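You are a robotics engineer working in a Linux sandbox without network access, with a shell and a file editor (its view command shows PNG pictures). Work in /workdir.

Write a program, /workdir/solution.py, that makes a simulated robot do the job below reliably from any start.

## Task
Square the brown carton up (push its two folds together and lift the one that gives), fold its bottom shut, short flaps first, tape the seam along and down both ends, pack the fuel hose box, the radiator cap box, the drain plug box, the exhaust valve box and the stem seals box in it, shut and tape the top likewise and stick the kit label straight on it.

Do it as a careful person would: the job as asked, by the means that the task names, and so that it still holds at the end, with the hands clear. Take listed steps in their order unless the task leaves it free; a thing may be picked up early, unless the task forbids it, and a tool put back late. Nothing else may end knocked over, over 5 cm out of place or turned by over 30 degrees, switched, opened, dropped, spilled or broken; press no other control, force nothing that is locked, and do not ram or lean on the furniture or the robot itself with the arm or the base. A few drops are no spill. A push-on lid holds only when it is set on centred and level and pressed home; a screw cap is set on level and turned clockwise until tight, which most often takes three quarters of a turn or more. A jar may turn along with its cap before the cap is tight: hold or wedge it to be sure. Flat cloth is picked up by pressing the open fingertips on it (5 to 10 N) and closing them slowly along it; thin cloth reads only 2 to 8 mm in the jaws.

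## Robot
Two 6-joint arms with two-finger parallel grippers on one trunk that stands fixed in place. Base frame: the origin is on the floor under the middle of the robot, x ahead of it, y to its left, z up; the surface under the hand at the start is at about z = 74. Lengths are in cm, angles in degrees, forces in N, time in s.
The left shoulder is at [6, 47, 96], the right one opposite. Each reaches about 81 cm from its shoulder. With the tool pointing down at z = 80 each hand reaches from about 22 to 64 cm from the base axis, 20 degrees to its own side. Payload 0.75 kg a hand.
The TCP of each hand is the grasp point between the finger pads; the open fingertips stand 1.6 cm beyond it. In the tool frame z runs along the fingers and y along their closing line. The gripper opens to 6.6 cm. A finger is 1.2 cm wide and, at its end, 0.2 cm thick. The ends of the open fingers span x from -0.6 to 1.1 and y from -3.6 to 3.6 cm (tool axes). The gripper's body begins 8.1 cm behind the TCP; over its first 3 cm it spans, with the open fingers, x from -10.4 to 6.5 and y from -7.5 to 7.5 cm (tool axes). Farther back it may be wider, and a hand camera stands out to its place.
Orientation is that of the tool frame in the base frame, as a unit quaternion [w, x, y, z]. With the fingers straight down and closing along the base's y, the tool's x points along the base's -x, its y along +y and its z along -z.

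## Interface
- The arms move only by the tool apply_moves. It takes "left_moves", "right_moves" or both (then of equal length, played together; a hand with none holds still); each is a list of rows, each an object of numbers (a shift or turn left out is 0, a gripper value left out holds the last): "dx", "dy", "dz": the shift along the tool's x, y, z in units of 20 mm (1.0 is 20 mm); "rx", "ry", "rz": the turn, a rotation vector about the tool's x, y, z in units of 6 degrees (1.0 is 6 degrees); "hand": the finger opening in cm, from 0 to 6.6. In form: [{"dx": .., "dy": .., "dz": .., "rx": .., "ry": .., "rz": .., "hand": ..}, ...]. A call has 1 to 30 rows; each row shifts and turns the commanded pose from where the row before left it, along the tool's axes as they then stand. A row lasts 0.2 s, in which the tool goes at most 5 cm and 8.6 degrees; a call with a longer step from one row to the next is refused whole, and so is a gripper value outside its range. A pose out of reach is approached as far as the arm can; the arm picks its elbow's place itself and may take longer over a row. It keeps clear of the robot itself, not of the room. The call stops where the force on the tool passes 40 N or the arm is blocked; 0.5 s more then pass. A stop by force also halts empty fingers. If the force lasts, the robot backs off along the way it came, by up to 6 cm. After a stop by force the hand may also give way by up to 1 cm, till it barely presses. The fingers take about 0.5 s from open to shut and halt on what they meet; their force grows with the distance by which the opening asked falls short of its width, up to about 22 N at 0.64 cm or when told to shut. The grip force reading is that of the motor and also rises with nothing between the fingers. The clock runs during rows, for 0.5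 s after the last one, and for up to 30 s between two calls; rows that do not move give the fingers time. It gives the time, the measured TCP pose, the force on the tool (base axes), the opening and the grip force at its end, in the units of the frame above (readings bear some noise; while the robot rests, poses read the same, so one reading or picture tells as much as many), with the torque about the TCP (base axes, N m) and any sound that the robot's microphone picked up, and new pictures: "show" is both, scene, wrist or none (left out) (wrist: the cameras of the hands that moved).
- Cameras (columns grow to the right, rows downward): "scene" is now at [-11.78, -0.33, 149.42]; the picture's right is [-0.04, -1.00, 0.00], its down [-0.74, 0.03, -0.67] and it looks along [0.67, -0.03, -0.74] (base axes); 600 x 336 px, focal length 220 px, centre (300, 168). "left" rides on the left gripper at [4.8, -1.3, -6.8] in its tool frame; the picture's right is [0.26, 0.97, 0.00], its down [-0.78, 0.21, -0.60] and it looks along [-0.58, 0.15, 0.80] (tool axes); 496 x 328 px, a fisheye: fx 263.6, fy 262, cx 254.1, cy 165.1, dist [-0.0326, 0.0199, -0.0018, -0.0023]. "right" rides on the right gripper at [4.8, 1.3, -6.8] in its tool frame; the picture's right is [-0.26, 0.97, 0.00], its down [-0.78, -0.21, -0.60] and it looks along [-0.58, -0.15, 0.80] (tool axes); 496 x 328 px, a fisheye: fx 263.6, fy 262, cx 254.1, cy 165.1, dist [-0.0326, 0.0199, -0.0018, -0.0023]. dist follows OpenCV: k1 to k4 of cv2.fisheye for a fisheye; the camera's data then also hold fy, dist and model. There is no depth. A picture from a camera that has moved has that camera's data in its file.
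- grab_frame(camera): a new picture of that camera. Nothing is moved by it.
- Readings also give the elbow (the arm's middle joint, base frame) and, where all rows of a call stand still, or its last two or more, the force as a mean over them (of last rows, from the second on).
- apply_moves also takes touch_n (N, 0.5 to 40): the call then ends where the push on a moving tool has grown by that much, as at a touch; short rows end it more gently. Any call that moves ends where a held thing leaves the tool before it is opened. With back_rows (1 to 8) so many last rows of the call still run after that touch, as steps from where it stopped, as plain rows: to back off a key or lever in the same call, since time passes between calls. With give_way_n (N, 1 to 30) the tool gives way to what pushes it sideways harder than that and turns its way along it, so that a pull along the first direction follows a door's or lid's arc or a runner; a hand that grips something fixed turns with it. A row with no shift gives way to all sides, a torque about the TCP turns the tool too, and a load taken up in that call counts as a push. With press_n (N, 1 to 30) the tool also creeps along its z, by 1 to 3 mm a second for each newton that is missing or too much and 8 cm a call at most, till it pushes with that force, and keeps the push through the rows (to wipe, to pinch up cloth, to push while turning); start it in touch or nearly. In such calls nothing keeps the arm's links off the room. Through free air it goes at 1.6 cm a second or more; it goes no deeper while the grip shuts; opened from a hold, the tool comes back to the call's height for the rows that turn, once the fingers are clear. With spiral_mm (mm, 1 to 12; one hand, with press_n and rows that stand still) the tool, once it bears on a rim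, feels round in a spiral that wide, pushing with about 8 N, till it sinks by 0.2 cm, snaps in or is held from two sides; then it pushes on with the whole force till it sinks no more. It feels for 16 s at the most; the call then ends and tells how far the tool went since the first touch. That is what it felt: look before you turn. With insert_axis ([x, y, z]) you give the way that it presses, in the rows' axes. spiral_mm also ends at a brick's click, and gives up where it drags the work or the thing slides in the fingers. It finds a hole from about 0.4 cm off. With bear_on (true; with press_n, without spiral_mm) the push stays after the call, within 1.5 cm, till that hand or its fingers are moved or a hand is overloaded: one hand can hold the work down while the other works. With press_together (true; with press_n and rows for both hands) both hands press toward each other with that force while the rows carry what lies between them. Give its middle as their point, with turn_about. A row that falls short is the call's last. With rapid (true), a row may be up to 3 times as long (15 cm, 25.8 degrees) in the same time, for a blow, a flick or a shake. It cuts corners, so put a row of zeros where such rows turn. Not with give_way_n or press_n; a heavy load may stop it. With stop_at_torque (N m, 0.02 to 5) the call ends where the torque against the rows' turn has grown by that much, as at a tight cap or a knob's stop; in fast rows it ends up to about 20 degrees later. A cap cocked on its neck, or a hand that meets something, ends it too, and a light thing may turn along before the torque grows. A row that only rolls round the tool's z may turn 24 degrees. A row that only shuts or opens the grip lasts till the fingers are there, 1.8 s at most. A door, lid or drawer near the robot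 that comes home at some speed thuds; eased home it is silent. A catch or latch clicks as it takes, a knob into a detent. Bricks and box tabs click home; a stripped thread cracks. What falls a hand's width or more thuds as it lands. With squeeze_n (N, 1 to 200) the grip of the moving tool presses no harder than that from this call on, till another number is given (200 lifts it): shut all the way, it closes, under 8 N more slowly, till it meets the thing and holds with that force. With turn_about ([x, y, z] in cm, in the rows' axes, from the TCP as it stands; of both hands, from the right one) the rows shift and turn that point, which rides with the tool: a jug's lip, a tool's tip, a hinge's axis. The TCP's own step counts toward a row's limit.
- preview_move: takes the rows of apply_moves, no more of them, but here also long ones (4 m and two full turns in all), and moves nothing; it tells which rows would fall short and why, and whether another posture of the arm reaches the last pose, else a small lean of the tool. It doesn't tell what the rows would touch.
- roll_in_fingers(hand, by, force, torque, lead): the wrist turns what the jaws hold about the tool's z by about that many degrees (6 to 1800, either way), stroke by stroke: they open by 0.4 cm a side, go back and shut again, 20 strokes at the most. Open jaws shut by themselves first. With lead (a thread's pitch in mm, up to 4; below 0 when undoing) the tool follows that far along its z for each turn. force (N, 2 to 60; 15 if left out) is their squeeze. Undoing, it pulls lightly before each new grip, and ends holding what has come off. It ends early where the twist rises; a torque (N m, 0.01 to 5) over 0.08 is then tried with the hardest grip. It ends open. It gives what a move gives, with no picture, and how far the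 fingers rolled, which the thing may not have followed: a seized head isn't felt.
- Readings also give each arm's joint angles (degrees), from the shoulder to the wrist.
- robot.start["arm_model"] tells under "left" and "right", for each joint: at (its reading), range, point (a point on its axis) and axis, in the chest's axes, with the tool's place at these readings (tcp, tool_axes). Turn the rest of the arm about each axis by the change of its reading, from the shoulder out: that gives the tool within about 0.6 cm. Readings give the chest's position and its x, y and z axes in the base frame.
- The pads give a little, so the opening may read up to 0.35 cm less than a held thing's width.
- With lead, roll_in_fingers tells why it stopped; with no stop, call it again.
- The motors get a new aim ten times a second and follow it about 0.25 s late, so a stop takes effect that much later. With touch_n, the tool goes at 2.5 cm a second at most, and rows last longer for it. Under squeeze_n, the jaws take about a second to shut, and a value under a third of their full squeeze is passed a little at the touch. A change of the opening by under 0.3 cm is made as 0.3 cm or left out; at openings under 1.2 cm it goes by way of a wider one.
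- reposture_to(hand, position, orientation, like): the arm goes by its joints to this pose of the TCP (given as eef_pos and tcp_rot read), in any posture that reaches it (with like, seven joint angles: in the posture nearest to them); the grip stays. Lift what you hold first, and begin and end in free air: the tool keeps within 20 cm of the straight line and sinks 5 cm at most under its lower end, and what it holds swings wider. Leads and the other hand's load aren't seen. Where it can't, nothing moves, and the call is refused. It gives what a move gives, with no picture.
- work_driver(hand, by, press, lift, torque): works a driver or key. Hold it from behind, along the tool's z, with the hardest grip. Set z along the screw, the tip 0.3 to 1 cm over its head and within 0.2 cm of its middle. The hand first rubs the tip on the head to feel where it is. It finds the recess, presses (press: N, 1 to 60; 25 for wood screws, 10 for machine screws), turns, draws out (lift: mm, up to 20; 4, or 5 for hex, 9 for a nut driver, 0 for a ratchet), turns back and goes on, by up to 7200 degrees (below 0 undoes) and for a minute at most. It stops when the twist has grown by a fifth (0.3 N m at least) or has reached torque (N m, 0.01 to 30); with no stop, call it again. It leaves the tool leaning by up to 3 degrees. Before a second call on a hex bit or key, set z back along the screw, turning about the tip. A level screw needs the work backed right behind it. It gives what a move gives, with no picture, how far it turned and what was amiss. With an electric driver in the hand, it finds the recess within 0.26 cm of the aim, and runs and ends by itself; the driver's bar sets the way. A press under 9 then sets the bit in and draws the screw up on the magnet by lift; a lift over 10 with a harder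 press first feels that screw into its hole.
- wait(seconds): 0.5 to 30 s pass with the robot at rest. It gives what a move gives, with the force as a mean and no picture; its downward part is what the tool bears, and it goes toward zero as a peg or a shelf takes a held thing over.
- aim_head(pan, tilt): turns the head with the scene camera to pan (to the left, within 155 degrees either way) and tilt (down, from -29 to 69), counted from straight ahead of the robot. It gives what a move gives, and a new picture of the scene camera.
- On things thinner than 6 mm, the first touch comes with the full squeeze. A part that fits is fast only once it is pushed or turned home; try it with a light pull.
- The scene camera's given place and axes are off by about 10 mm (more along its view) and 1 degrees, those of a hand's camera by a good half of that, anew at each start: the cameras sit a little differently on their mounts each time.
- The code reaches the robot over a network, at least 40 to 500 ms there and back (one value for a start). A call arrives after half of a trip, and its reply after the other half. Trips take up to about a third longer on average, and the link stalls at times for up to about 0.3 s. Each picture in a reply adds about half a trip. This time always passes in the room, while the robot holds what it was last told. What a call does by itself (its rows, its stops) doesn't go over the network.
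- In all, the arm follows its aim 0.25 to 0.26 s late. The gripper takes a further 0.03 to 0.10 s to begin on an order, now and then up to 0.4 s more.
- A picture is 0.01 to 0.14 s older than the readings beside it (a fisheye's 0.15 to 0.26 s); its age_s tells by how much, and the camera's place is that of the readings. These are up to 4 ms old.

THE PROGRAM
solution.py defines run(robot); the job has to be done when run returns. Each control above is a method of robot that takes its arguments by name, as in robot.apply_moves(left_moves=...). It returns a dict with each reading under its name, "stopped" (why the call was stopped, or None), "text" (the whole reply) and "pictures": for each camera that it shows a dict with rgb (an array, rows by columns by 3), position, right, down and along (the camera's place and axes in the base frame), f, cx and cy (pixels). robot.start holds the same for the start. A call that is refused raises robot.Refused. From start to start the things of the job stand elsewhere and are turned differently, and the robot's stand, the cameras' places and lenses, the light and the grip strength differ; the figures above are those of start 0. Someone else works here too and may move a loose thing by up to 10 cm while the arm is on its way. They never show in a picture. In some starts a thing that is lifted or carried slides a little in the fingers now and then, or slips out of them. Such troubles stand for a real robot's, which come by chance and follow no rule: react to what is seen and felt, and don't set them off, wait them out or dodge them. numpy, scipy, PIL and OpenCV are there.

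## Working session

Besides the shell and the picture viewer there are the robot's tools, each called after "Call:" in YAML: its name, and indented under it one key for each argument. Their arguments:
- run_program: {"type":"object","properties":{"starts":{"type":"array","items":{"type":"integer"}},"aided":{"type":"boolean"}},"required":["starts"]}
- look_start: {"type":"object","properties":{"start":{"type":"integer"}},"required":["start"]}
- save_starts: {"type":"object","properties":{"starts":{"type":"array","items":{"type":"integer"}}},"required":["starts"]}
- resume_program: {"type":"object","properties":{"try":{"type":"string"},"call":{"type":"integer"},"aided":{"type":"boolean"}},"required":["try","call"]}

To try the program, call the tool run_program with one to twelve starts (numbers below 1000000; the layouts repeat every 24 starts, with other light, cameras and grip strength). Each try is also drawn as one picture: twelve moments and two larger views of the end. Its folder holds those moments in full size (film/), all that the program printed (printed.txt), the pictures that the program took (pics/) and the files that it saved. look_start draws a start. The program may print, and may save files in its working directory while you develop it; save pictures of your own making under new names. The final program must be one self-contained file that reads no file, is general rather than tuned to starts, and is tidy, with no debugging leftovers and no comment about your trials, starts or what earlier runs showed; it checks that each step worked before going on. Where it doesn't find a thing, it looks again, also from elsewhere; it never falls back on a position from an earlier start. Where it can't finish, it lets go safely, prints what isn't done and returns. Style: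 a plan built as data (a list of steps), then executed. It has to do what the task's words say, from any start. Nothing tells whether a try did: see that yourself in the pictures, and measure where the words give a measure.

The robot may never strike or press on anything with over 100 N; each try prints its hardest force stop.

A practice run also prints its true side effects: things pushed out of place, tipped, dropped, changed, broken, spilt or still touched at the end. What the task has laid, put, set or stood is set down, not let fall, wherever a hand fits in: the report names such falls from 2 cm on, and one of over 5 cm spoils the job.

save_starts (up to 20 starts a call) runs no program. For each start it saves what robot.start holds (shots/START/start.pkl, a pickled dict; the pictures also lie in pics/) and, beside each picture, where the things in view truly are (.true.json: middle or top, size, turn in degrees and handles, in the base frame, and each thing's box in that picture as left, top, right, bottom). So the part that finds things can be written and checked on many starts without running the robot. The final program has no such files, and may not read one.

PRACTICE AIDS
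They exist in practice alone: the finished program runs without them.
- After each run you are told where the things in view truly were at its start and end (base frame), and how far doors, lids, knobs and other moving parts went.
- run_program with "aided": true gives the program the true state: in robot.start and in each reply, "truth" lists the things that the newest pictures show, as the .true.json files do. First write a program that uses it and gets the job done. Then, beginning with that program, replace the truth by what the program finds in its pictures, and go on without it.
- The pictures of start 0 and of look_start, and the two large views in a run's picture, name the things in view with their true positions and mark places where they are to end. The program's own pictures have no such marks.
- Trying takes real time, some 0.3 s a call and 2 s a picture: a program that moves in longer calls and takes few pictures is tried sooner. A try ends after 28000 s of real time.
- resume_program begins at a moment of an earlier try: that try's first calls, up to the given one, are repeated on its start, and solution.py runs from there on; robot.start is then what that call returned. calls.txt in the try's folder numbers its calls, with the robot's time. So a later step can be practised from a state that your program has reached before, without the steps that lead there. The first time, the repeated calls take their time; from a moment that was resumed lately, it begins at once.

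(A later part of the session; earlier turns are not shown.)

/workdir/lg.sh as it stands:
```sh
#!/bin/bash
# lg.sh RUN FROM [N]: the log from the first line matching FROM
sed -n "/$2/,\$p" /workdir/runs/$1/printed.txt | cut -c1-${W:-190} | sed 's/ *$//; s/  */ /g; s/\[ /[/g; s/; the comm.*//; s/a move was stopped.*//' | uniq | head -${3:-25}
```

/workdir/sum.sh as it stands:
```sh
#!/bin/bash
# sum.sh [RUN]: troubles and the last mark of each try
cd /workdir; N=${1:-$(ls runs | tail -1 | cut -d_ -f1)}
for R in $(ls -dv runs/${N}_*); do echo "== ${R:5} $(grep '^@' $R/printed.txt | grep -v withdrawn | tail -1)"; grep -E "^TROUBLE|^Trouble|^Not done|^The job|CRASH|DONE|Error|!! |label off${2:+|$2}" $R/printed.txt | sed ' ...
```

Call:
run_program:
  starts: [15,16,17,18,19,20,21,22,23]
  aided: true

```text
start 15: the program ran to its end; ended at 1741 s after 858 calls; force stops 3, the hardest at 48 N; side effects: kit tape gun is still touched; picture: runs/119_start15/film.png
truly, at the start (base frame, cm): brown carton middle [31.9, -1.6, 74.2], turned -90.0 degrees; fuel hose box middle [52.4, -8.0, 76.0], turned -119.0 degrees; brown carton inside top [27.4, -1.6, 82.8], turned -90.0 degrees; radiator cap box middle [38.8, 27.2, 76.0], turned -124.0 degrees; drain plug box middle [26.9, 20.0, 75.3], turned -76.0 degrees; exhaust valve box middle [62.4, 16.9, 75.4], turned -177.0 degrees; stem seals box middle [31.9, 42.4, 75.1], turned -74.0 degrees; kit label middle [42.2, -41.7, 81.5], turned -87.0 degrees; brown carton front bottom flap middle [22.5, -1.7, 74.2], turned to 0.0 degrees (shut 90.0, open 0.0); brown carton left wall middle [31.9, 1.9, 74.9], turned to 2.0 degrees (shut 90.0, open 0.0); brown carton left bottom flap middle [22.9,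 1.8, 74.9], turned to 0.0 degrees (shut 90.0, open 0.0); brown carton back wall middle [32.0, -18.6, 75.2], turned to 178.0 degrees (shut 90.0, open 0.0); brown carton back bottom flap middle [22.6, -18.7, 75.2], turned to 0.0 degrees (shut 90.0, open 0.0); brown carton front top flap middle [41.3, -1.6, 74.2], turned to 0.0 degrees (shut 90.0, open 0.0); brown carton left top flap middle [40.9, 2.0, 74.9], turned to 0.0 degrees (shut 90.0, open 0.0); brown carton back top flap middle [41.4, -18.5, 75.2], turned to 0.0 degrees (shut 90.0, open 0.0)
truly, at the end (base frame, cm): brown carton middle [41.7, -3.0, 79.2], turned -44.0 degrees; fuel hose box middle [34.2, -9.1, 76.5], turned 46.0 degrees; brown carton inside top [35.6, -9.2, 74.8], turned -44.0 degrees; radiator cap box middle [28.9, -4.8, 79.3], turned -134.0 degrees; drain plug box middle [29.6, -4.6, 76.0], turned 46.0 degrees; exhaust valve box middle [37.0, -11.9, 76.0], turned -133.0 degrees; stem seals box middle [34.5, -9.4, 79.6], turned 47.0 degrees; kit label middle [42.2, -41.7, 81.5], turned -87.0 degrees; red tape gun middle [31.0, -50.3, 76.9], turned 91.0 degrees; label feeder middle [44.8, -41.5, 77.7], turned -87.0 degrees; brown carton right wall middle [44.5, -17.8, 79.2], turned to 88.8 degrees (shut 90.0, open 0.0); brown carton back wall middle [29.8, -15.7, 79.2], turned to 91.2 degrees (shut 90.0, open 0.0); brown carton left top flap middle [30.1, -3.8, 83.9], turned to 90.0 degrees (shut 90.0, open 0.0); brown carton left wall middle [27.0, -0.9, 79.2], turned to 88.8 degrees (shut 90.0, open 0.0); brown carton right bottom flap middle [41.3, -14.9, 74.5], turned to 89.7 degrees (shut 90.0, open 0.0); brown carton right top flap middle [41.4, -14.9, 83.4], turned to 96.2 degrees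 (shut 90.0, open 0.0)
truly, parts that move: brown carton front bottom flap turns from 90 (shut) to 0 (open) degrees: 0 at the start, -3.7 to 90.7 on the way, 90 at the end; brown carton left wall turns from 90 (shut) to 0 (open) degrees: 2 at the start, 2 to 113.9 on the way, 88.8 at the end; brown carton left bottom flap turns from 90 (shut) to 0 (open) degrees: 0 at the start, -11.3 to 164.6 on the way, 89.7 at the end; brown carton back wall turns from 90 (shut) to 0 (open) degrees: 178 at the start, 66.1 to 178 on the way, 91.2 at the end; brown carton back bottom flap turns from 90 (shut) to 0 (open) degrees: 0 at the start, -6.8 to 90.6 on the way, 90 at the end; brown carton front top flap turns from 90 (shut) to 0 (open) degrees: 0 at the start, -59.1 to 90.3 on the way, 90.3 at the end; brown carton left top flap turns from 90 (shut) to 0 (open) degrees: 0 at the start, -67.7 to 95.3 on the way, 90 at the end; brown carton back top flap turns from 90 (shut) to 0 (open) degrees: 0 at the start, -61 to 90.5 on the way, 90 at the end

start 16: the program ran to its end; ended at 384 s after 173 calls; force stops 0; side effects: none; picture: runs/119_start16/film.png
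truly, at the start (base frame, cm): brown carton middle [46.1, 12.9, 74.2], turned -82.0 degrees; fuel hose box middle [61.7, 32.5, 76.0], turned -132.0 degrees; brown carton inside top [41.7, 12.3, 82.8], turned -82.0 degrees; radiator cap box middle [50.1, 36.3, 76.0], turned 50.0 degrees; drain plug box middle [35.1, 42.2, 75.3], turned 53.0 degrees; exhaust valve box middle [66.1, 18.0, 75.4], turned 93.0 degrees; stem seals box middle [60.7, 49.8, 75.1], turned -5.0 degrees; kit label middle [46.5, -22.8, 81.5], turned -85.0 degrees; brown carton back bottom flap middle [39.1, -5.2, 75.2], turned to 0.0 degrees (shut 90.0, open 0.0); brown carton front bottom flap middle [36.8, 11.7, 74.2], turned to 0.0 degrees (shut 90.0, open 0.0); brown carton left bottom flap middle [36.7, 15.2, 74.9], turned to 0.0 degrees (shut 90.0, open 0.0); brown carton back wall middle [48.4, -3.9, 75.2], turned to 178.0 degrees (shut 90.0, open 0.0); brown carton left wall middle [45.6, 16.4, 74.9], turned to 2.0 degrees (shut 90.0, open 0.0); label feeder middle [49.1, -22.6, 77.7], turned -85.0 degrees; brown carton back top flap middle [57.7, -2.6, 75.2], turned to 0.0 degrees (shut 90.0, open 0.0); brown carton front top flap middle [55.4, 14.2, 74.2], turned to 0.0 degrees (shut 90.0, open 0.0)
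truly, at the end (base frame, cm): fuel hose box middle [49.4, 70.5, 76.0], turned -179.0 degrees; brown carton inside top [41.0, 38.0, 82.9], turned -94.0 degrees; radiator cap box middle [35.4, 70.5, 76.0], turned 90.0 degrees; drain plug box middle [35.8, 60.5, 75.3], turned 1.0 degrees; exhaust valve box middle [47.4, 58.7, 75.4], turned 92.0 degrees; stem seals box middle [61.0, 50.9, 75.1], turned -11.0 degrees; kit label middle [46.5, -22.8, 81.5], turned -85.0 degrees; brown carton back bottom flap middle [35.0, 22.5, 80.7], turned to 0.0 degrees (shut 90.0, open 0.0); red tape gun middle [34.6, -36.6, 76.9], turned 91.0 degrees; brown carton left bottom flap middle [36.8, 42.5, 77.6], turned to 0.0 degrees (shut 90.0, open 0.0); brown carton back wall middle [44.4, 21.9, 80.7], turned to 159.0 degrees (shut 90.0, open 0.0); brown carton right bottom flap middle [35.1, 18.4, 77.2], turned to -0.1 degrees (shut 90.0, open 0.0); brown carton front bottom flap middle [36.1, 38.4, 74.2], turned to -0.0 degrees (shut 90.0, open 0.0); brown carton left wall middle [45.8, 41.8, 77.6], turned to 21.0 degrees (shut 90.0, open 0.0); brown carton right wall middle [44.1, 17.7, 77.2], turned to 21.0 degrees (shut 90.0, open 0.0); label feeder middle [49.1, -22.6, 77.7], turned -85.0 degrees
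truly, parts that move: brown carton back bottom flap turns from 90 (shut) to 0 (open) degrees: 0 at the start, 0 to 0 on the way, 0 at the end; brown carton front bottom flap turns from 90 (shut) to 0 (open) degrees: 0 at the start, 0 to 0 on the way, -0 at the end; brown carton left bottom flap turns from 90 (shut) to 0 (open) degrees: 0 at the start, 0 to 0 on the way, 0 at the end; brown carton back wall turns from 90 (shut) to 0 (open) degrees: 178 at the start, 120.4 to 178 on the way, 159 at the end; brown carton left wall turns from 90 (shut) to 0 (open) degrees: 2 at the start, 2 to 59.6 on the way, 21 at the end; brown carton back top flap turns from 90 (shut) to 0 (open) degrees: 0 at the start, 0 to 0.1 on the way, 0.1 at the end; brown carton front top flap turns from 90 (shut) to 0 (open) degrees: 0 at the start, 0 to 0.7 on the way, 0.6 at the end; brown carton left top flap turns from 90 (shut) to 0 (open) degrees: 0 at the start, 0 to 0.1 on the way, 0.1 at the end

start 17: the program ran to its end; ended at 1027 s after 543 calls; force stops 0; side effects: none; picture: runs/119_start17/film.png
truly, at the start (base frame, cm): brown carton middle [43.5, 8.5, 74.2], turned -90.0 degrees; fuel hose box middle [51.4, 30.1, 76.0], turned 20.0 degrees; brown carton inside top [39.0, 8.5, 82.8], turned -90.0 degrees; radiator cap box middle [38.2, 49.3, 76.0], turned 33.0 degrees; drain plug box middle [32.3, 27.0, 75.3], turned 145.0 degrees; exhaust valve box middle [54.2, 45.5, 75.4], turned -31.0 degrees; stem seals box middle [42.6, 40.5, 75.1], turned 1.0 degrees; kit label middle [58.5, -40.5, 81.5], turned -90.0 degrees; brown carton front bottom flap middle [34.1, 8.5, 74.2], turned to 0.0 degrees (shut 90.0, open 0.0); brown carton left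 bottom flap middle [34.5, 12.0, 74.9], turned to 0.0 degrees (shut 90.0, open 0.0); brown carton back bottom flap middle [34.1, -8.5, 75.2], turned to 0.0 degrees (shut 90.0, open 0.0); brown carton left wall middle [43.5, 12.0, 74.9], turned to 2.0 degrees (shut 90.0, open 0.0); brown carton back wall middle [43.5, -8.5, 75.2], turned to 178.0 degrees (shut 90.0, open 0.0); brown carton front top flap middle [52.9, 8.5, 74.2], turned to 0.0 degrees (shut 90.0, open 0.0); brown carton left top flap middle [52.5, 12.0, 74.9], turned to 0.0 degrees (shut 90.0, open 0.0); brown carton back top flap middle [52.9, -8.5, 75.2], turned to 0.0 degrees (shut 90.0, open 0.0)
truly, at the end (base frame, cm): brown carton middle [39.9, -1.2, 79.2], turned -41.0 degrees; fuel hose box middle [32.9, -8.0, 76.5], turned 48.0 degrees; brown carton inside top [34.2, -7.7, 74.8], turned -41.0 degrees; radiator cap box middle [27.9, -4.0, 79.3], turned 49.0 degrees; drain plug box middle [28.1, -4.1, 76.0], turned -131.0 degrees; exhaust valve box middle [35.8, -11.0, 76.0], turned 50.0 degrees; stem seals box middle [33.0, -8.4, 79.6], turned 49.0 degrees; kit label middle [31.4, -11.0, 84.5], turned -130.0 degrees; red tape gun middle [34.7, -40.4, 76.9], turned 90.0 degrees; brown carton back top flap middle [31.8, -11.4, 84.3], turned to 90.1 degrees (shut 90.0, open 0.0); brown carton right top flap middle [40.3, -13.2, 83.4], turned to 96.9 degrees (shut 90.0, open 0.0); brown carton back wall middle [28.9, -14.7, 79.2], turned to 92.0 degrees (shut 90.0, open 0.0); brown carton right wall middle [43.6, -15.9, 79.2], turned to 88.0 degrees (shut 90.0, open 0.0); brown carton front top flap middle [37.0, -4.4, 84.3], turned to 90.2 degrees (shut 90.0, open 0.0); brown carton right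 bottom flap middle [40.3, -13.2, 74.5], turned to 89.7 degrees (shut 90.0, open 0.0); brown carton back bottom flap middle [31.8, -11.4, 74.2], turned to 90.0 degrees (shut 90.0, open 0.0)
truly, parts that move: brown carton front bottom flap turns from 90 (shut) to 0 (open) degrees: 0 at the start, -1.9 to 90.6 on the way, 90 at the end; brown carton left bottom flap turns from 90 (shut) to 0 (open) degrees: 0 at the start, -11.3 to 167.5 on the way, 89.7 at the end; brown carton back bottom flap turns from 90 (shut) to 0 (open) degrees: 0 at the start, -5.4 to 90.5 on the way, 90 at the end; brown carton left wall turns from 90 (shut) to 0 (open) degrees: 2 at the start, 2 to 110.4 on the way, 88 at the end; brown carton back wall turns from 90 (shut) to 0 (open) degrees: 178 at the start, 69.6 to 178 on the way, 92 at the end; brown carton front top flap turns from 90 (shut) to 0 (open) degrees: 0 at the start, -57 to 90.3 on the way, 90.2 at the end; brown carton left top flap turns from 90 (shut) to 0 (open) degrees: 0 at the start, -67 to 95.1 on the way, 90 at the end; brown carton back top flap turns from 90 (shut) to 0 (open) degrees: 0 at the start, -61 to 90.5 on the way, 90.1 at the end

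start 18: the program ran to its end; ended at 1197 s after 569 calls; force stops 0; side effects: none; picture: runs/119_start18/film.png
truly, at the start (base frame, cm): brown carton middle [42.1, -4.0, 74.2], turned -102.0 degrees; fuel hose box middle [41.8, 16.8, 76.0], turned -81.0 degrees; brown carton inside top [37.7, -3.1, 82.8], turned -102.0 degrees; radiator cap box middle [42.0, 41.9, 76.0], turned -43.0 degrees; drain plug box middle [29.7, 20.1, 75.3], turned -92.0 degrees; exhaust valve box middle [61.1, 29.3, 75.4], turned 88.0 degrees; stem seals box middle [42.6, 29.2, 75.1], turned 171.0 degrees; kit label middle [61.6, -45.8, 81.5], turned -77.0 degrees; brown carton back bottom flap middle [29.3, -18.6, 75.2], turned to 0.0 degrees (shut 90.0, open 0.0); brown carton front bottom flap middle [32.9, -2.0, 74.2], turned to 0.0 degrees (shut 90.0, open 0.0); brown carton back wall middle [38.4, -20.6, 75.2], turned to 178.0 degrees (shut 90.0, open 0.0); brown carton left bottom flap middle [34.0, 1.3, 74.9], turned to 0.0 degrees (shut 90.0, open 0.0); brown carton left wall middle [42.8, -0.6, 74.9], turned to 2.0 degrees (shut 90.0, open 0.0); brown carton back top flap middle [47.6, -22.6, 75.2], turned to 0.0 degrees (shut 90.0, open 0.0); brown carton front top flap middle [51.2, -6.0, 74.2], turned to 0.0 degrees (shut 90.0, open 0.0); brown carton left top flap middle [51.6, -2.5, 74.9], turned to 0.0 degrees (shut 90.0, open 0.0)
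truly, at the end (base frame, cm): brown carton middle [40.7, -2.2, 79.2], turned -39.0 degrees; fuel hose box middle [33.7, -9.1, 76.3], turned 52.0 degrees; brown carton inside top [35.2, -9.0, 74.8], turned -39.0 degrees; radiator cap box middle [28.7, -5.3, 79.3], turned 51.0 degrees; drain plug box middle [29.0, -5.5, 76.0], turned -129.0 degrees; exhaust valve box middle [37.0, -11.9, 76.0], turned -128.0 degrees; stem seals box middle [33.9, -8.9, 79.4], turned -129.0 degrees; kit label middle [32.2, -12.3, 84.5], turned -130.0 degrees; brown carton back top flap middle [32.7, -12.6, 84.3], turned to 89.9 degrees (shut 90.0, open 0.0); brown carton right top flap middle [41.4, -14.1, 83.3], turned to 98.1 degrees (shut 90.0, open 0.0); brown carton back wall middle [30.0, -15.9, 79.2], turned to 91.2 degrees (shut 90.0, open 0.0); brown carton right wall middle [44.8, -16.8, 79.2], turned to 88.8 degrees (shut 90.0, open 0.0); red tape gun middle [42.1, -49.3, 76.9], turned 101.0 degrees; brown carton front top flap middle [38.0, -5.6, 84.3], turned to 90.2 degrees (shut 90.0, open 0.0); brown carton left top flap middle [29.3, -4.1, 83.9], turned to 89.9 degrees (shut 90.0, open 0.0); brown carton back bottom flap middle [32.7, -12.6, 74.2], turned to 90.0 degrees (shut 90.0, open 0.0)
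truly, parts that move: brown carton back bottom flap turns from 90 (shut) to 0 (open) degrees: 0 at the start, -6 to 90.4 on the way, 90 at the end; brown carton front bottom flap turns from 90 (shut) to 0 (open) degrees: 0 at the start, -2.7 to 90.4 on the way, 90 at the end; brown carton back wall turns from 90 (shut) to 0 (open) degrees: 178 at the start, 69.9 to 178 on the way, 91.2 at the end; brown carton left bottom flap turns from 90 (shut) to 0 (open) degrees: 0 at the start, -11.2 to 166.1 on the way, 89.7 at the end; brown carton left wall turns from 90 (shut) to 0 (open) degrees: 2 at the start, 2 to 110.1 on the way, 88.8 at the end; brown carton back top flap turns from 90 (shut) to 0 (open) degrees: 0 at the start, -61.6 to 90.6 on the way, 89.9 at the end; brown carton front top flap turns from 90 (shut) to 0 (open) degrees: 0 at the start, -56.2 to 90.3 on the way, 90.2 at the end; brown carton left top flap turns from 90 (shut) to 0 (open) degrees: 0 at the start, -66.5 to 95.2 on the way, 89.9 at the end

start 19: the program ran to its end; ended at 469 s after 237 calls; force stops 0; side effects: none; picture: runs/119_start19/film.png
truly, at the start (base frame, cm): brown carton middle [38.5, 8.5, 74.2], turned -90.0 degrees; fuel hose box middle [59.1, 12.4, 76.0], turned -95.0 degrees; brown carton inside top [34.0, 8.5, 82.8], turned -90.0 degrees; radiator cap box middle [26.0, 41.9, 76.0], turned 32.0 degrees; drain plug box middle [25.0, 30.6, 75.3], turned 110.0 degrees; exhaust valve box middle [56.1, 35.8, 75.4], turned 62.0 degrees; stem seals box middle [45.3, 49.1, 75.1], turned -178.0 degrees; kit label middle [53.5, -40.5, 81.5], turned -90.0 degrees; red tape gun middle [30.0, -39.7, 76.9], turned 90.0 degrees; label feeder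 middle [56.1, -40.5, 77.7], turned -90.0 degrees; brown carton left top flap middle [47.5, 12.0, 74.9], turned to 0.0 degrees (shut 90.0, open 0.0); brown carton left wall middle [38.5, 12.0, 74.9], turned to 2.0 degrees (shut 90.0, open 0.0); brown carton left bottom flap middle [29.5, 12.0, 74.9], turned to 0.0 degrees (shut 90.0, open 0.0); brown carton front top flap middle [47.9, 8.5, 74.2], turned to 0.0 degrees (shut 90.0, open 0.0); brown carton front bottom flap middle [29.1, 8.5, 74.2], turned to 0.0 degrees (shut 90.0, open 0.0)
truly, at the end (base frame, cm): fuel hose box middle [59.1, 12.4, 76.0], turned -95.0 degrees; brown carton inside top [34.0, 8.5, 82.8], turned -90.0 degrees; radiator cap box middle [26.0, 41.9, 76.0], turned 32.0 degrees; drain plug box middle [28.1, 65.8, 75.3], turned 90.0 degrees; exhaust valve box middle [56.1, 35.8, 75.4], turned 62.0 degrees; stem seals box middle [45.3, 49.1, 75.1], turned -178.0 degrees; kit label middle [53.5, -40.5, 81.5], turned -90.0 degrees; red tape gun middle [30.0, -39.7, 76.9], turned 90.0 degrees; brown carton left bottom flap middle [29.5, 12.0, 74.9], turned to 0.0 degrees (shut 90.0, open 0.0); brown carton left wall middle [38.5, 12.0, 74.9], turned to 2.0 degrees (shut 90.0, open 0.0); brown carton right bottom flap middle [29.5, -12.0, 74.5], turned to -0.0 degrees (shut 90.0, open 0.0); brown carton right wall middle [38.5, -12.0, 74.5], turned to 2.0 degrees (shut 90.0, open 0.0); label feeder middle [56.1, -40.5, 77.7], turned -90.0 degrees; brown carton back bottom flap middle [29.1, -8.5, 75.2], turned to 0.0 degrees (shut 90.0, open 0.0); brown carton front bottom flap middle [29.1, 8.5, 74.2], turned to 0.0 degrees (shut 90.0, open 0.0); brown carton back wall middle [38.5, -8.5,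 75.2], turned to 178.0 degrees (shut 90.0, open 0.0)
truly, parts that move: brown carton left top flap turns from 90 (shut) to 0 (open) degrees: 0 at the start, 0 to 0 on the way, 0 at the end; brown carton left wall turns from 90 (shut) to 0 (open) degrees: 2 at the start, 2 to 2 on the way, 2 at the end; brown carton left bottom flap turns from 90 (shut) to 0 (open) degrees: 0 at the start, 0 to 0 on the way, 0 at the end; brown carton front top flap turns from 90 (shut) to 0 (open) degrees: 0 at the start, 0 to 0 on the way, 0 at the end; brown carton front bottom flap turns from 90 (shut) to 0 (open) degrees: 0 at the start, 0 to 0 on the way, 0 at the end; brown carton right bottom flap turns from 90 (shut) to 0 (open) degrees: -0 at the start, -0 to -0 on the way, -0 at the end; brown carton right wall turns from 90 (shut) to 0 (open) degrees: 2 at the start, 2 to 2 on the way, 2 at the end; brown carton back bottom flap turns from 90 (shut) to 0 (open) degrees: 0 at the start, 0 to 0 on the way, 0 at the end

start 20: the program ran to its end; ended at 1067 s after 530 calls; force stops 0; side effects: none; picture: runs/119_start20/film.png
truly, at the start (base frame, cm): fuel hose box middle [58.3, 41.1, 76.0], turned -84.0 degrees; brown carton inside top [39.0, 8.5, 82.8], turned -90.0 degrees; radiator cap box middle [31.4, 44.1, 76.0], turned 81.0 degrees; drain plug box middle [37.1, 30.8, 75.3], turned -90.0 degrees; exhaust valve box middle [55.1, 27.4, 75.4], turned -110.0 degrees; stem seals box middle [48.8, 39.6, 75.1], turned 108.0 degrees; kit label middle [58.5, -40.5, 81.5], turned -90.0 degrees; brown carton front bottom flap middle [34.1, 8.5, 74.2], turned to 0.0 degrees (shut 90.0, open 0.0); brown carton back bottom flap middle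 [34.1, -8.5, 75.2], turned to 0.0 degrees (shut 90.0, open 0.0); brown carton left bottom flap middle [34.5, 12.0, 74.9], turned to 0.0 degrees (shut 90.0, open 0.0); brown carton back wall middle [43.5, -8.5, 75.2], turned to 178.0 degrees (shut 90.0, open 0.0); brown carton left wall middle [43.5, 12.0, 74.9], turned to 2.0 degrees (shut 90.0, open 0.0); brown carton front top flap middle [52.9, 8.5, 74.2], turned to 0.0 degrees (shut 90.0, open 0.0); brown carton back top flap middle [52.9, -8.5, 75.2], turned to 0.0 degrees (shut 90.0, open 0.0); brown carton left top flap middle [52.5, 12.0, 74.9], turned to 0.0 degrees (shut 90.0, open 0.0); red tape gun middle [35.0, -39.6, 76.9], turned 90.0 degrees
truly, at the end (base frame, cm): brown carton middle [39.8, -0.6, 79.2], turned -39.0 degrees; fuel hose box middle [32.9, -7.8, 76.5], turned 51.0 degrees; brown carton inside top [34.4, -7.3, 74.8], turned -39.0 degrees; radiator cap box middle [28.1, -3.8, 79.3], turned 51.0 degrees; drain plug box middle [28.2, -3.9, 76.0], turned -129.0 degrees; exhaust valve box middle [37.3, -10.7, 76.1], turned -128.0 degrees; stem seals box middle [33.5, -7.9, 79.6], turned -129.0 degrees; kit label middle [31.8, -11.1, 84.5], turned -130.0 degrees; red tape gun middle [34.9, -39.5, 76.9], turned 91.0 degrees; brown carton back top flap middle [32.1, -11.1, 84.3], turned to 90.1 degrees (shut 90.0, open 0.0); brown carton right top flap middle [40.6, -12.6, 83.9], turned to 90.0 degrees (shut 90.0, open 0.0); brown carton back wall middle [29.4, -14.5, 79.2], turned to 92.2 degrees (shut 90.0, open 0.0); brown carton right wall middle [44.1, -15.2, 79.2], turned to 87.8 degrees (shut 90.0, open 0.0); brown carton front top flap middle [37.1, -3.9, 84.3], turned to 90.2 degrees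 (shut 90.0, open 0.0); brown carton left top flap middle [28.6, -2.5, 83.9], turned to 89.9 degrees (shut 90.0, open 0.0); brown carton back bottom flap middle [32.1, -11.1, 74.2], turned to 90.0 degrees (shut 90.0, open 0.0)
truly, parts that move: brown carton front bottom flap turns from 90 (shut) to 0 (open) degrees: 0 at the start, -1.5 to 90.3 on the way, 90 at the end; brown carton back bottom flap turns from 90 (shut) to 0 (open) degrees: 0 at the start, -6.1 to 90.3 on the way, 90 at the end; brown carton left bottom flap turns from 90 (shut) to 0 (open) degrees: 0 at the start, -10.5 to 162.4 on the way, 89.7 at the end; brown carton back wall turns from 90 (shut) to 0 (open) degrees: 178 at the start, 72.8 to 178 on the way, 92.2 at the end; brown carton left wall turns from 90 (shut) to 0 (open) degrees: 2 at the start, 2 to 107.2 on the way, 87.8 at the end; brown carton front top flap turns from 90 (shut) to 0 (open) degrees: 0 at the start, -60.7 to 90.3 on the way, 90.2 at the end; brown carton back top flap turns from 90 (shut) to 0 (open) degrees: 0 at the start, -61.2 to 90.3 on the way, 90.1 at the end; brown carton left top flap turns from 90 (shut) to 0 (open) degrees: 0 at the start, -63.7 to 95.5 on the way, 89.9 at the end

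start 21: the program ran to its end; ended at 1160 s after 582 calls; force stops 0; side effects: none; picture: runs/119_start21/film.png
truly, at the start (base frame, cm): brown carton middle [43.5, -1.5, 74.2], turned -90.0 degrees; fuel hose box middle [45.6, 19.8, 76.0], turned -154.0 degrees; brown carton inside top [39.0, -1.5, 82.8], turned -90.0 degrees; radiator cap box middle [30.4, 32.7, 76.0], turned 104.0 degrees; drain plug box middle [31.7, 22.5, 75.3], turned 98.0 degrees; exhaust valve box middle [36.3, 44.2, 75.4], turned -66.0 degrees; stem seals box middle [43.3, 29.1, 75.1], turned 179.0 degrees; kit label middle [63.8, -50.9, 81.5], turned -53.0 degrees; brown carton front bottom flap middle [34.1, -1.5, 74.2], turned to 0.0 degrees (shut 90.0, open 0.0); brown carton left bottom flap middle [34.5, 2.0, 74.9], turned to 0.0 degrees (shut 90.0, open 0.0); brown carton back bottom flap middle [34.1, -18.5, 75.2], turned to 0.0 degrees (shut 90.0, open 0.0); brown carton left wall middle [43.5, 2.0, 74.9], turned to 2.0 degrees (shut 90.0, open 0.0); brown carton back wall middle [43.5, -18.5, 75.2], turned to 178.0 degrees (shut 90.0, open 0.0); brown carton left top flap middle [52.5, 2.0, 74.9], turned to 0.0 degrees (shut 90.0, open 0.0); brown carton front top flap middle [52.9, -1.5, 74.2], turned to 0.0 degrees (shut 90.0, open 0.0); brown carton back top flap middle [52.9, -18.5, 75.2], turned to 0.0 degrees (shut 90.0, open 0.0)
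truly, at the end (base frame, cm): brown carton middle [40.5, -2.4, 79.2], turned -40.0 degrees; fuel hose box middle [33.2, -9.5, 76.5], turned -129.0 degrees; brown carton inside top [35.0, -9.1, 74.8], turned -40.0 degrees; radiator cap box middle [28.4, -5.4, 79.3], turned 50.0 degrees; drain plug box middle [28.7, -5.6, 76.0], turned 50.0 degrees; exhaust valve box middle [36.6, -12.0, 76.0], turned 52.0 degrees; stem seals box middle [33.5, -9.6, 79.6], turned -130.0 degrees; kit label middle [31.6, -12.1, 84.5], turned -129.0 degrees; brown carton back top flap middle [32.6, -12.8, 84.3], turned to 90.1 degrees (shut 90.0, open 0.0); brown carton right top flap middle [41.1, -14.4, 83.9], turned to 90.0 degrees (shut 90.0, open 0.0); brown carton back wall middle [29.8, -16.1, 79.2], turned to 91.8 degrees (shut 90.0, open 0.0); red tape gun middle [39.5, -46.2, 76.9], turned 109.0 degrees; brown carton right wall middle [44.5, -17.0, 79.2], turned to 88.2 degrees (shut 90.0, open 0.0); brown carton front top flap middle [37.7, -5.7, 84.3], turned to 90.2 degrees (shut 90.0, open 0.0); brown carton left top flap middle [29.2, -4.1, 83.9], turned to 89.9 degrees (shut 90.0, open 0.0); brown carton back bottom flap middle [32.6, -12.8, 74.2], turned to 90.0 degrees (shut 90.0, open 0.0)
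truly, parts that move: brown carton front bottom flap turns from 90 (shut) to 0 (open) degrees: 0 at the start, -4 to 90.5 on the way, 90 at the end; brown carton left bottom flap turns from 90 (shut) to 0 (open) degrees: 0 at the start, -10.7 to 166.4 on the way, 89.7 at the end; brown carton back bottom flap turns from 90 (shut) to 0 (open) degrees: 0 at the start, -7.6 to 90.5 on the way, 90 at the end; brown carton left wall turns from 90 (shut) to 0 (open) degrees: 2 at the start, 2 to 114.4 on the way, 88.2 at the end; brown carton back wall turns from 90 (shut) to 0 (open) degrees: 178 at the start, 65.6 to 178 on the way, 91.8 at the end; brown carton left top flap turns from 90 (shut) to 0 (open) degrees: 0 at the start, -62.6 to 96.5 on the way, 89.9 at the end; brown carton front top flap turns from 90 (shut) to 0 (open) degrees: 0 at the start, -52.6 to 90.3 on the way, 90.2 at the end; brown carton back top flap turns from 90 (shut) to 0 (open) degrees: 0 at the start, -63.7 to 90.3 on the way, 90.1 at the end

start 22: the program ran to its end; ended at 1357 s after 634 calls; force stops 0; side effects: none; picture: runs/119_start22/film.png
truly, at the start (base frame, cm): brown carton middle [34.9, 6.9, 74.2], turned -87.0 degrees; fuel hose box middle [40.6, 29.9, 76.0], turned -16.0 degrees; brown carton inside top [30.4, 6.7, 82.8], turned -87.0 degrees; radiator cap box middle [28.9, 42.6, 76.0], turned 129.0 degrees; drain plug box middle [24.7, 26.2, 75.3], turned 45.0 degrees; exhaust valve box middle [56.6, 7.4, 75.4], turned 91.0 degrees; stem seals box middle [54.6, 30.6, 75.1], turned -123.0 degrees; kit label middle [62.5, -35.3, 81.5], turned -115.0 degrees; brown carton back wall middle [35.8, -10.0, 75.2], turned to 178.0 degrees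 (shut 90.0, open 0.0); brown carton back bottom flap middle [26.5, -10.6, 75.2], turned to 0.0 degrees (shut 90.0, open 0.0); brown carton back top flap middle [45.2, -9.5, 75.2], turned to 0.0 degrees (shut 90.0, open 0.0); brown carton left wall middle [34.7, 10.4, 74.9], turned to 2.0 degrees (shut 90.0, open 0.0); brown carton front bottom flap middle [25.5, 6.4, 74.2], turned to 0.0 degrees (shut 90.0, open 0.0); brown carton front top flap middle [44.2, 7.5, 74.2], turned to 0.0 degrees (shut 90.0, open 0.0); brown carton left bottom flap middle [25.7, 9.9, 74.9], turned to 0.0 degrees (shut 90.0, open 0.0); brown carton left top flap middle [43.7, 10.9, 74.9], turned to 0.0 degrees (shut 90.0, open 0.0)
truly, at the end (base frame, cm): brown carton middle [40.6, -2.6, 79.2], turned -39.0 degrees; fuel hose box middle [33.4, -9.6, 76.5], turned 52.0 degrees; brown carton inside top [35.1, -9.3, 74.8], turned -39.0 degrees; radiator cap box middle [28.7, -5.7, 79.3], turned -129.0 degrees; drain plug box middle [28.6, -5.7, 76.0], turned 52.0 degrees; exhaust valve box middle [37.0, -12.4, 76.0], turned 53.0 degrees; stem seals box middle [33.7, -10.1, 79.6], turned -128.0 degrees; kit label middle [31.9, -12.6, 84.5], turned -128.0 degrees; brown carton back top flap middle [32.9, -13.1, 84.3], turned to 90.0 degrees (shut 90.0, open 0.0); brown carton right top flap middle [41.4, -14.6, 83.3], turned to 98.5 degrees (shut 90.0, open 0.0); brown carton back wall middle [30.1, -16.4, 79.2], turned to 92.1 degrees (shut 90.0, open 0.0); brown carton right wall middle [44.8, -17.2, 79.2], turned to 87.9 degrees (shut 90.0, open 0.0); brown carton front top flap middle [37.9, -5.9, 84.3], turned to 90.2 degrees (shut 90.0, open 0.0); brown carton left top flap middle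 [29.4, -4.4, 83.9], turned to 89.9 degrees (shut 90.0, open 0.0); brown carton back bottom flap middle [32.9, -13.1, 74.2], turned to 90.0 degrees (shut 90.0, open 0.0); red tape gun middle [41.8, -54.5, 76.9], turned 100.0 degrees
truly, parts that move: brown carton back wall turns from 90 (shut) to 0 (open) degrees: 178 at the start, 67.6 to 178 on the way, 92.1 at the end; brown carton back bottom flap turns from 90 (shut) to 0 (open) degrees: 0 at the start, -5 to 90.5 on the way, 90 at the end; brown carton back top flap turns from 90 (shut) to 0 (open) degrees: 0 at the start, -61.2 to 90.5 on the way, 90 at the end; brown carton left wall turns from 90 (shut) to 0 (open) degrees: 2 at the start, 2 to 112.4 on the way, 87.9 at the end; brown carton front bottom flap turns from 90 (shut) to 0 (open) degrees: 0 at the start, -1.6 to 90.5 on the way, 90 at the end; brown carton front top flap turns from 90 (shut) to 0 (open) degrees: 0 at the start, -57.8 to 90.3 on the way, 90.2 at the end; brown carton left bottom flap turns from 90 (shut) to 0 (open) degrees: 0 at the start, -10.6 to 166.5 on the way, 89.7 at the end; brown carton left top flap turns from 90 (shut) to 0 (open) degrees: 0 at the start, -63.2 to 94.6 on the way, 89.9 at the end

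start 23: the program ran to its end; ended at 1445 s after 603 calls; force stops 0; side effects: none; picture: runs/119_start23/film.png
truly, at the start (base frame, cm): brown carton middle [31.6, 13.2, 74.2], turned -80.0 degrees; fuel hose box middle [39.7, 31.8, 76.0], turned -177.0 degrees; brown carton inside top [27.2, 12.4, 82.8], turned -80.0 degrees; radiator cap box middle [43.4, 39.6, 76.0], turned -22.0 degrees; drain plug box middle [30.9, 42.0, 75.3], turned 29.0 degrees; exhaust valve box middle [50.9, 14.6, 75.4], turned -79.0 degrees; stem seals box middle [26.5, 31.2, 75.1], turned -96.0 degrees; kit label middle [43.4, -32.4, 81.5], turned -65.0 degrees; brown carton back bottom flap middle [25.2, -5.1, 75.2], turned to 0.0 degrees (shut 90.0, open 0.0); brown carton back wall middle [34.5, -3.6, 75.2], turned to 178.0 degrees (shut 90.0, open 0.0); brown carton back top flap middle [43.7, -2.0, 75.2], turned to 0.0 degrees (shut 90.0, open 0.0); brown carton front bottom flap middle [22.4, 11.6, 74.2], turned to 0.0 degrees (shut 90.0, open 0.0); brown carton left bottom flap middle [22.2, 15.1, 74.9], turned to 0.0 degrees (shut 90.0, open 0.0); brown carton left wall middle [31.1, 16.6, 74.9], turned to 2.0 degrees (shut 90.0, open 0.0); brown carton front top flap middle [40.9, 14.7, 74.2], turned to 0.0 degrees (shut 90.0, open 0.0); brown carton left top flap middle [39.9, 18.1, 74.9], turned to 0.0 degrees (shut 90.0, open 0.0)
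truly, at the end (base frame, cm): brown carton middle [41.1, 3.9, 79.2], turned -41.0 degrees; fuel hose box middle [34.2, -2.9, 76.5], turned -131.0 degrees; brown carton inside top [35.4, -2.7, 74.8], turned -41.0 degrees; radiator cap box middle [29.4, 1.2, 79.3], turned 50.0 degrees; drain plug box middle [29.5, 1.2, 76.0], turned 50.0 degrees; exhaust valve box middle [38.0, -6.2, 76.1], turned -130.0 degrees; stem seals box middle [34.4, -3.6, 79.6], turned -131.0 degrees; kit label middle [32.8, -6.3, 84.5], turned -131.0 degrees; red tape gun middle [30.8, -34.3, 76.9], turned 96.0 degrees; label feeder middle [45.9, -31.3, 77.7], turned -65.0 degrees; brown carton back top flap middle [33.1, -6.4, 84.3], turned to 90.2 degrees (shut 90.0, open 0.0); brown carton right top flap middle [41.5, -8.1, 83.9], turned to 89.9 degrees (shut 90.0, open 0.0); brown carton back wall middle [30.2, -9.7, 79.2], turned to 92.3 degrees (shut 90.0, open 0.0); brown carton right wall middle [44.9, -10.8, 79.2], turned to 87.7 degrees (shut 90.0, open 0.0); brown carton left top flap middle [29.8, 2.4, 83.9], turned to 89.9 degrees (shut 90.0, open 0.0); brown carton left wall middle [26.4, 5.1, 79.2], turned to 87.7 degrees (shut 90.0, open 0.0)
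truly, parts that move: brown carton back bottom flap turns from 90 (shut) to 0 (open) degrees: 0 at the start, -5.5 to 90.5 on the way, 90 at the end; brown carton back wall turns from 90 (shut) to 0 (open) degrees: 178 at the start, 68.9 to 178 on the way, 92.3 at the end; brown carton back top flap turns from 90 (shut) to 0 (open) degrees: 0 at the start, -60.3 to 90.3 on the way, 90.2 at the end; brown carton front bottom flap turns from 90 (shut) to 0 (open) degrees: 0 at the start, -1.5 to 90.4 on the way, 90 at the end; brown carton left bottom flap turns from 90 (shut) to 0 (open) degrees: 0 at the start, -10.8 to 165.4 on the way, 89.7 at the end; brown carton left wall turns from 90 (shut) to 0 (open) degrees: 2 at the start, 2 to 111 on the way, 87.7 at the end; brown carton front top flap turns from 90 (shut) to 0 (open) degrees: 0 at the start, -62.7 to 90.3 on the way, 90.2 at the end; brown carton left top flap turns from 90 (shut) to 0 (open) degrees: 0 at the start, -66.5 to 98.1 on the way, 89.9 at the end
```

```bash
cd /workdir; L=14 ./sum.sh 119 | grep -v "label off .*0\.[678][0-9]*$"
```

```text
== 119_start15 @825 t1655 10 tear_tape_off
 !! short at call 60 ["d as far as the arm can: row 12 (row 12: the arm would meet the robot's body; short by 1.5 cm and 5.0 degre
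 !! short at call 61 ["hed as far as the arm can: row 1 (row 1: the arm would meet the robot's body; short by 0.7 cm and 0.0 degre
TROUBLE make_room:1084 take_box:1013 the radiator cap box could not be picked up
 !! short at call 526 ["hed as far as the arm can: row 2 (row 2: the arm would meet the robot's body; short by 0.4 cm and 0.0 degr
TROUBLE check_tape:1486 tape is lacking on the near end
TROUBLE check_tape:1486 tape is lacking on the near end
 !! stop at call 828 row 10 (right hand): F 4
TROUBLE lay_gun_down:1465 lower:338 press:330 
 !! stop at call 842 row 10 (right hand): F 4
TROUBLE withdraw:1726 lay_gun_down:1465 lower:338 press:330 
 !! stop at call 856 row 10 (right hand): F 4
TROUBLE withdraw:1726 lay_gun_down:1465 lower:338 press:330 
== 119_start16 @113 t227 2 slide_flat
TROUBLE break_open:1126 see_carton:916 search:902 the carton is not to be seen
TROUBLE slide_flat:1098 press:330 in_step:196 swing:159 the right hand cannot reach [44. 15. 77.]
TROUBLE slide_flat:1098 press:330 in_step:196 swing:159 the right hand cannot reach [44. 15. 77.]
== 119_start17 @543 t1026 12 press_label
label off [ 0.3 -0.5 0.2] 0 0.98
label off [ 0.3 -0.4 0.2] 0 0.98
DONE
== 119_start18 @569 t1195 12 press_label
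label off [ 0.1 -0.1 0.2] -1 0.97
label off [ 0.1 -0.1 0.2] -1 0.97
DONE
== 119_start19 @152 t311 0 survey
TROUBLE survey:945 see_boxes:905 search:902 a box is not to be seen
TROUBLE survey:945 see_boxes:905 search:902 a box is not to be seen
TROUBLE make_room:1086 look_for_boxes:1644 see_boxes:905 search:902 a box is not to be seen
TROUBLE make_room:1084 take_box:1001 hover:1032 look_for_boxes:1644 see_boxes:905 search:902 a box is not to be seen
TROUBLE make_room:1086 look_for_boxes:1644 see_boxes:905 search:902 a box is not to be seen
== 119_start20 @530 t1065 12 press_label
label off [ 0.5 -0.5 0.2] -1 0.98
label off [ 0.5 -0.5 0.2] -2 0.98
DONE
== 119_start21 @582 t1158 12 press_label
 !! stop at call 312 row 3 (left hand): the held thing left the tool
TROUBLE pack:1555 take_box:1007 the held thing slipped out
DONE
== 119_start22 @634 t1355 12 press_label
 !! stop at call 467 row 15 (right hand): the held thing left the tool
TROUBLE take_gun:1334 the held thing slipped out
label off [-0. -0.8 0.2] 1 0.95
label off [ 0. -0.8 0.2] 1 0.95
DONE
== 119_start23 @603 t1442 12 press_label
 !! stop at call 544 row 24 (right hand): the arm was blocked
label off [-0.1 0.2 0.2] 0 0.99
label off [-0.1 0.2 0.2] 0 0.99
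DONE
```

```bash
cd /workdir && cat rec.py src/eyes_true.py | cut -c1-220; ./lg.sh 119_start19 "cal" 30; cat tb.py | cut -c1-200
```

```text
from t import *
picklable()
def recs(run): 
    return [r for d in sorted(glob.glob(f'/workdir/runs/{run}*')) for f in sorted(glob.glob(d+'/rec*.pkl')) for r in [dict(e, run=d[14:]) for e in states(f)]]
def sheet(ims, cols, fn='/workdir/v/a.png'):
    h,w=ims[0].shape[:2]; W=np.zeros((h*((len(ims)+cols-1)//cols), w*cols,3),np.uint8)
    for i,im in enumerate(ims): W[i//cols*h:(i//cols+1)*h, i%cols*w:(i%cols+1)*w]=im if im.ndim==3 else im[...,None]
    cv2.imwrite(fn,W[:,:,::-1])
def given(p): return Pose(p['position'], frame(p['along'], x=p['right']))
def draw(view, blocks, stuff=None, s=2, im=None, col=(0,255,255)):
    if im is None: im=cv2.resize(np.clip(view.rgb*150,0,255).astype(np.uint8),None,fx=s,fy=s,interpolation=cv2.INTER_CUBIC)
    o=Outline(view, blocks); ok=np.ones(len(o.pixels),bool)
    if stuff and len(ok): off,cl=o.edges(stuff,1); ok=(abs(off)<1.2)&(cl>0.2)
    for p,k in zip(o.pixels,ok):
        u,v=((p+.5)*s).astype(int)
        if 0<=u<im.shape[1]-1 and 0<=v<im.shape[0]-1: im[v:v+2,u:u+2]=col if k else (255,0,0)
    return im
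class Replay:
    """Eyes on recorded pictures."""
    def __init__(s): s.robot=s; s.zero={h:np.zeros(6) for h in HANDS}; s.eyes=RealEyes(s)
    def use(s,r): s.r=r; s.reply=r['reply']; return s.eyes
    def grab_frame(s,camera): return {'pictures':s.r['pics']}
    correction,joints,pose,opening=Rig.correction,Rig.joints,Rig.pose,Rig.opening
def old_replay(run):
    R=[r for r in recs(run) if r['run']==run]; g=Replay(); e=g.eyes
    fn=f'v/cal_{run}.pkl'
    if not os.path.exists(fn):
        sid={'081_start6':'082_start6','081_start2':'082_start2'}.get(run); p=[r for r in R if r['kind']=='survey'][0]; c=true_carton(p['truth'])
        if sid:
            Q=[r for r in recs(sid) if r['run']==sid]; p=Q[0]['pics']['scene']
            e.calibrate([('scene',None,View(p,given(p)))]+[(h,np.delete(r['reply'][h+'_joint angles'],2),View(r['pics'][h],given(r['pics'][h]))) for r in Q[1::3] for h in [r['arg'][0]]])
        else:
            v=g.use(p).view(); rgb=v.at(grid((30,60),(-35,50),TABLE,2)); e.grey['scene']=np.median(rgb[np.ptp(rgb,axis=1)<.17*rgb.max(1)],0); v=e.view(); P=v.pose
            e.mount['scene']=nudge(fit([v],lambda x:c.blocks(),[1,1,1.5,1,1,1],CARDBOARD,(8,5,3,2,1,1),lambda x:[P@nudge(x)])[0]); e.grey['left']=e.grey['right']=vec(135,135,135)
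        pickle.dump((e.grey,e.mount,g.zero),open(fn,'wb'))
    e.grey,e.mount,g.zero=pickle.load(open(fn,'rb')); return g,R
def crop(im,uv,w,h):
    u,v=np.clip(np.array(uv,int)-(w//2,h//2),0,(im.shape[1]-w,im.shape[0]-h)); return im[v:v+h,u:u+w]
def replay(run):
    R=[r for r in recs(run) if r['run']==run]; g=Replay(); e=g.eyes
    cal=[r for r in R if r['kind']=='calibrate'] or [next(states(sorted(f for f in glob.glob(f'/workdir/runs/*_{run.split("_")[1]}/rec*.pkl') if f[14:]<run and next(states(f))['kind']=='calibrate')[-1]))]
    _,e.grey,e.mount,g.zero,e.table=cal[-1]['args']; return g,R
def names(*a): return sorted(os.path.basename(d) for x in a for d in glob.glob(f'/workdir/runs/{x}'+('' if 'start' in x else '*')))


RealEyes = Eyes
def cerr(c, t):
    if c.pose.gap(t.pose)[1] > 120:
        o = dict(zip(WALLS, WALLS[2:] + WALLS[:2])); c = Carton(c.pose @ Pose(R=rot(Z, 180)), c.square, {(o[w], e): a for (w, e), a in c.flaps.items()})
    d = np.r_[c.pose.p - t.pose.p, c.pose.gap(t.pose)[1], (c.square - t.square) * t.sq_seen, [c.flaps[w, t.end] - t.seen.get((w, t.end), c.flaps[w, t.end]) for w in WALLS]]
    if min(c.upper('long')) > 70: d[[6, 8]] = 0
    return d
def perr(P, T, per=180): return None if P is None or T is None else np.r_[P.p - T.p, wrap(heading(P.R[:, 0]) - heading(T.R[:, 0]), per)]
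def judge(e, kind, a, res):
    g = e.rig; m = np.round(e.match, 2) if hasattr(e, 'match') else ''
    def say(name, P, T, tol=0.7):
        d = perr(P, T)
        if P is None or d is not None and (abs(d) > [tol, tol, tol, 6 * tol]).any(): print('   EYE', kind, name[:9], d, m)
    if kind == 'carton':
        t = true_carton(g)
        if t and res:
            d = cerr(res, t); print('     T:', cstr(t), f'EYE {d} {m}' if (abs(d) > [.9, .9, .9, 3, 4, 22, 22, 22, 22]).any() else '')
    if kind == 'taped' and res < 1: print('   taped', a[2], round(res, 2))
    if kind == 'boxes':
        for n in a[0]: say(n, (res or {}).get(n), true_pose(g, n), 1.5)
    if kind == 'box': say(a[0], res, true_pose(g, a[0]))
    if kind in ('gun', 'near_gun'): say('', res, res and true_gun(g, res), 1)
    if kind in ('label', 'near_label', 'laid_label', 'held_label'): say('', res, true_pose(g, 'kit label'))
    if kind == 'laid_label': P = a[0].inv() @ true_pose(g, 'kit label'); print('label off', P.p, round(heading(P.R[:, 0])), m)
    if kind == 'held_gun' and 'sight_roller' not in [l.name for l in traceback.extract_stack()]:
        G = g.pose('right') @ res.inv(); P = true_gun(g, G); top = deck(true_carton(g)).inv(); gap = res.gap(gun_grip(46))
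        if abs(top.R @ (G.p - P.p)).max() > 1.2 or gap[0] > 1.5 or gap[1] > 14: print('  gun at', top @ P.p, 'eye', top.R @ (G.p - P.p), 'hold', res.p, round(heading(-res.R[1:, 2])), np.array(gap), m)
def _watch(kind):
    f = getattr(Eyes, kind)
    def g(e, *a):
        if not isinstance(e.rig.robot, Spy) or PICS.get('busy'): return f(e, *a)
        PICS.clear(); PICS['busy'] = 1; res = None; arg = copy.deepcopy(a) if kind != 'calibrate' else None
        if kind == 'calibrate':
            raw = [(n, q, dict(f=v.focal[0], fy=v.focal[1], cx=v.centre[0] + .5, cy=v.centre[1] + .5, dist=v.dist, rgb=v.rgb.astype(np.uint8)), v.pose) for n, q, v in a[0]]
        try: res = f(e, *a)
        finally:
            del PICS['busy']; who = [l.name for l in traceback.extract_stack()]; who = who[who.index('run') + 1]
            if kind == 'calibrate': arg = raw, e.grey, e.mount, e.rig.zero, e.table
            with open(f'rec{e.rig.robot.n // 150}.pkl', 'ab') as fh:
                pickle.dump(dict(kind=kind, who=who, n=e.rig.robot.n, args=arg, res=res, pics=dict(PICS), truth=truth(e.rig), reply={k: v for k, v in e.rig.reply.items() if k not in ('pictures', 'truth')}), fh)
        if e.rig.robot.truth:
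            try:
                if kind == 'calibrate': print('cal %.2f' % e.match, res.pose.p - true_carton(e.rig).pose.p)
                judge(e, kind, a, res)
            except Exception as x: print('judge', x)
        return res
    setattr(Eyes, kind, g)
PICS = {}
for _k in list(vars(Eyes)):
    if _k[0] != '_' and _k not in ('view', 'on_table'): _watch(_k)
cal 0.54 [-0.2 0.3 -0.1]
 EYE boxes fuel hose None [-1. 0.]
 EYE boxes radiator None [-1. 0.]
 EYE boxes drain plu None [-1. 0.]
 EYE boxes exhaust v None [-1. 0.]
 EYE boxes stem seal None [-1. 0.]
 EYE boxes fuel hose None [0.2 0.1]
 EYE boxes radiator None [0.2 0.1]
 EYE boxes drain plu None [0.2 0.1]
 EYE boxes exhaust v None [0.2 0.1]
 EYE boxes stem seal None [0.2 0.1]
 EYE boxes fuel hose None [0.2 0.1]
 EYE boxes radiator None [0.2 0.1]
 EYE boxes drain plu None [0.2 0.1]
 EYE boxes exhaust v None [0.2 0.1]
 EYE boxes stem seal None [0.2 0.1]
TROUBLE survey:945 see_boxes:905 search:902 a box is not to be seen
 T: p [38.5 -0. 74.7] yaw 90 tilt 90 sq 2 B[] T[]
@53 t111 withdrawn
cal 0.54 [-0.2 0.3 -0.1]
 EYE boxes fuel hose None [-1. 0.]
 EYE boxes radiator None [-1. 0.]
 EYE boxes drain plu None [-1. 0.]
 EYE boxes exhaust v None [-1. 0.]
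 EYE boxes stem seal None [-1. 0.]
 EYE boxes fuel hose None [-1. 0.]
 EYE boxes radiator None [-1. 0.]
 EYE boxes drain plu None [-1. 0.]
 EYE boxes exhaust v None [-1. 0.]
 EYE boxes stem seal None [-1. 0.]
from rec import *
import time
for run in names(*sys.argv[1:]):
    old=run<'083'; g,R=(old_replay if old else replay)(run); E=[]; t0=time.time()
    for r in R:
        e=g.use(r); g.truth=r['truth']
        if old: e.table=np.array([[0,1,-60.],[1,0,-68]])
        if r['kind']=='boxes':
            N=r['arg'] if old else r['args'][0]; f=e.boxes(N) or {}
            for n in N:
                d=perr(f.get(n),true_pose(g,n))
                if d is None or (abs(d)>[1.2,1.2,1,8]).any(): print(run,r['n'],n,d)
                else: E.append(d)
    if E: print(run,len(E),np.mean(E,0),np.std(E,0),round(time.time()-t0))
```

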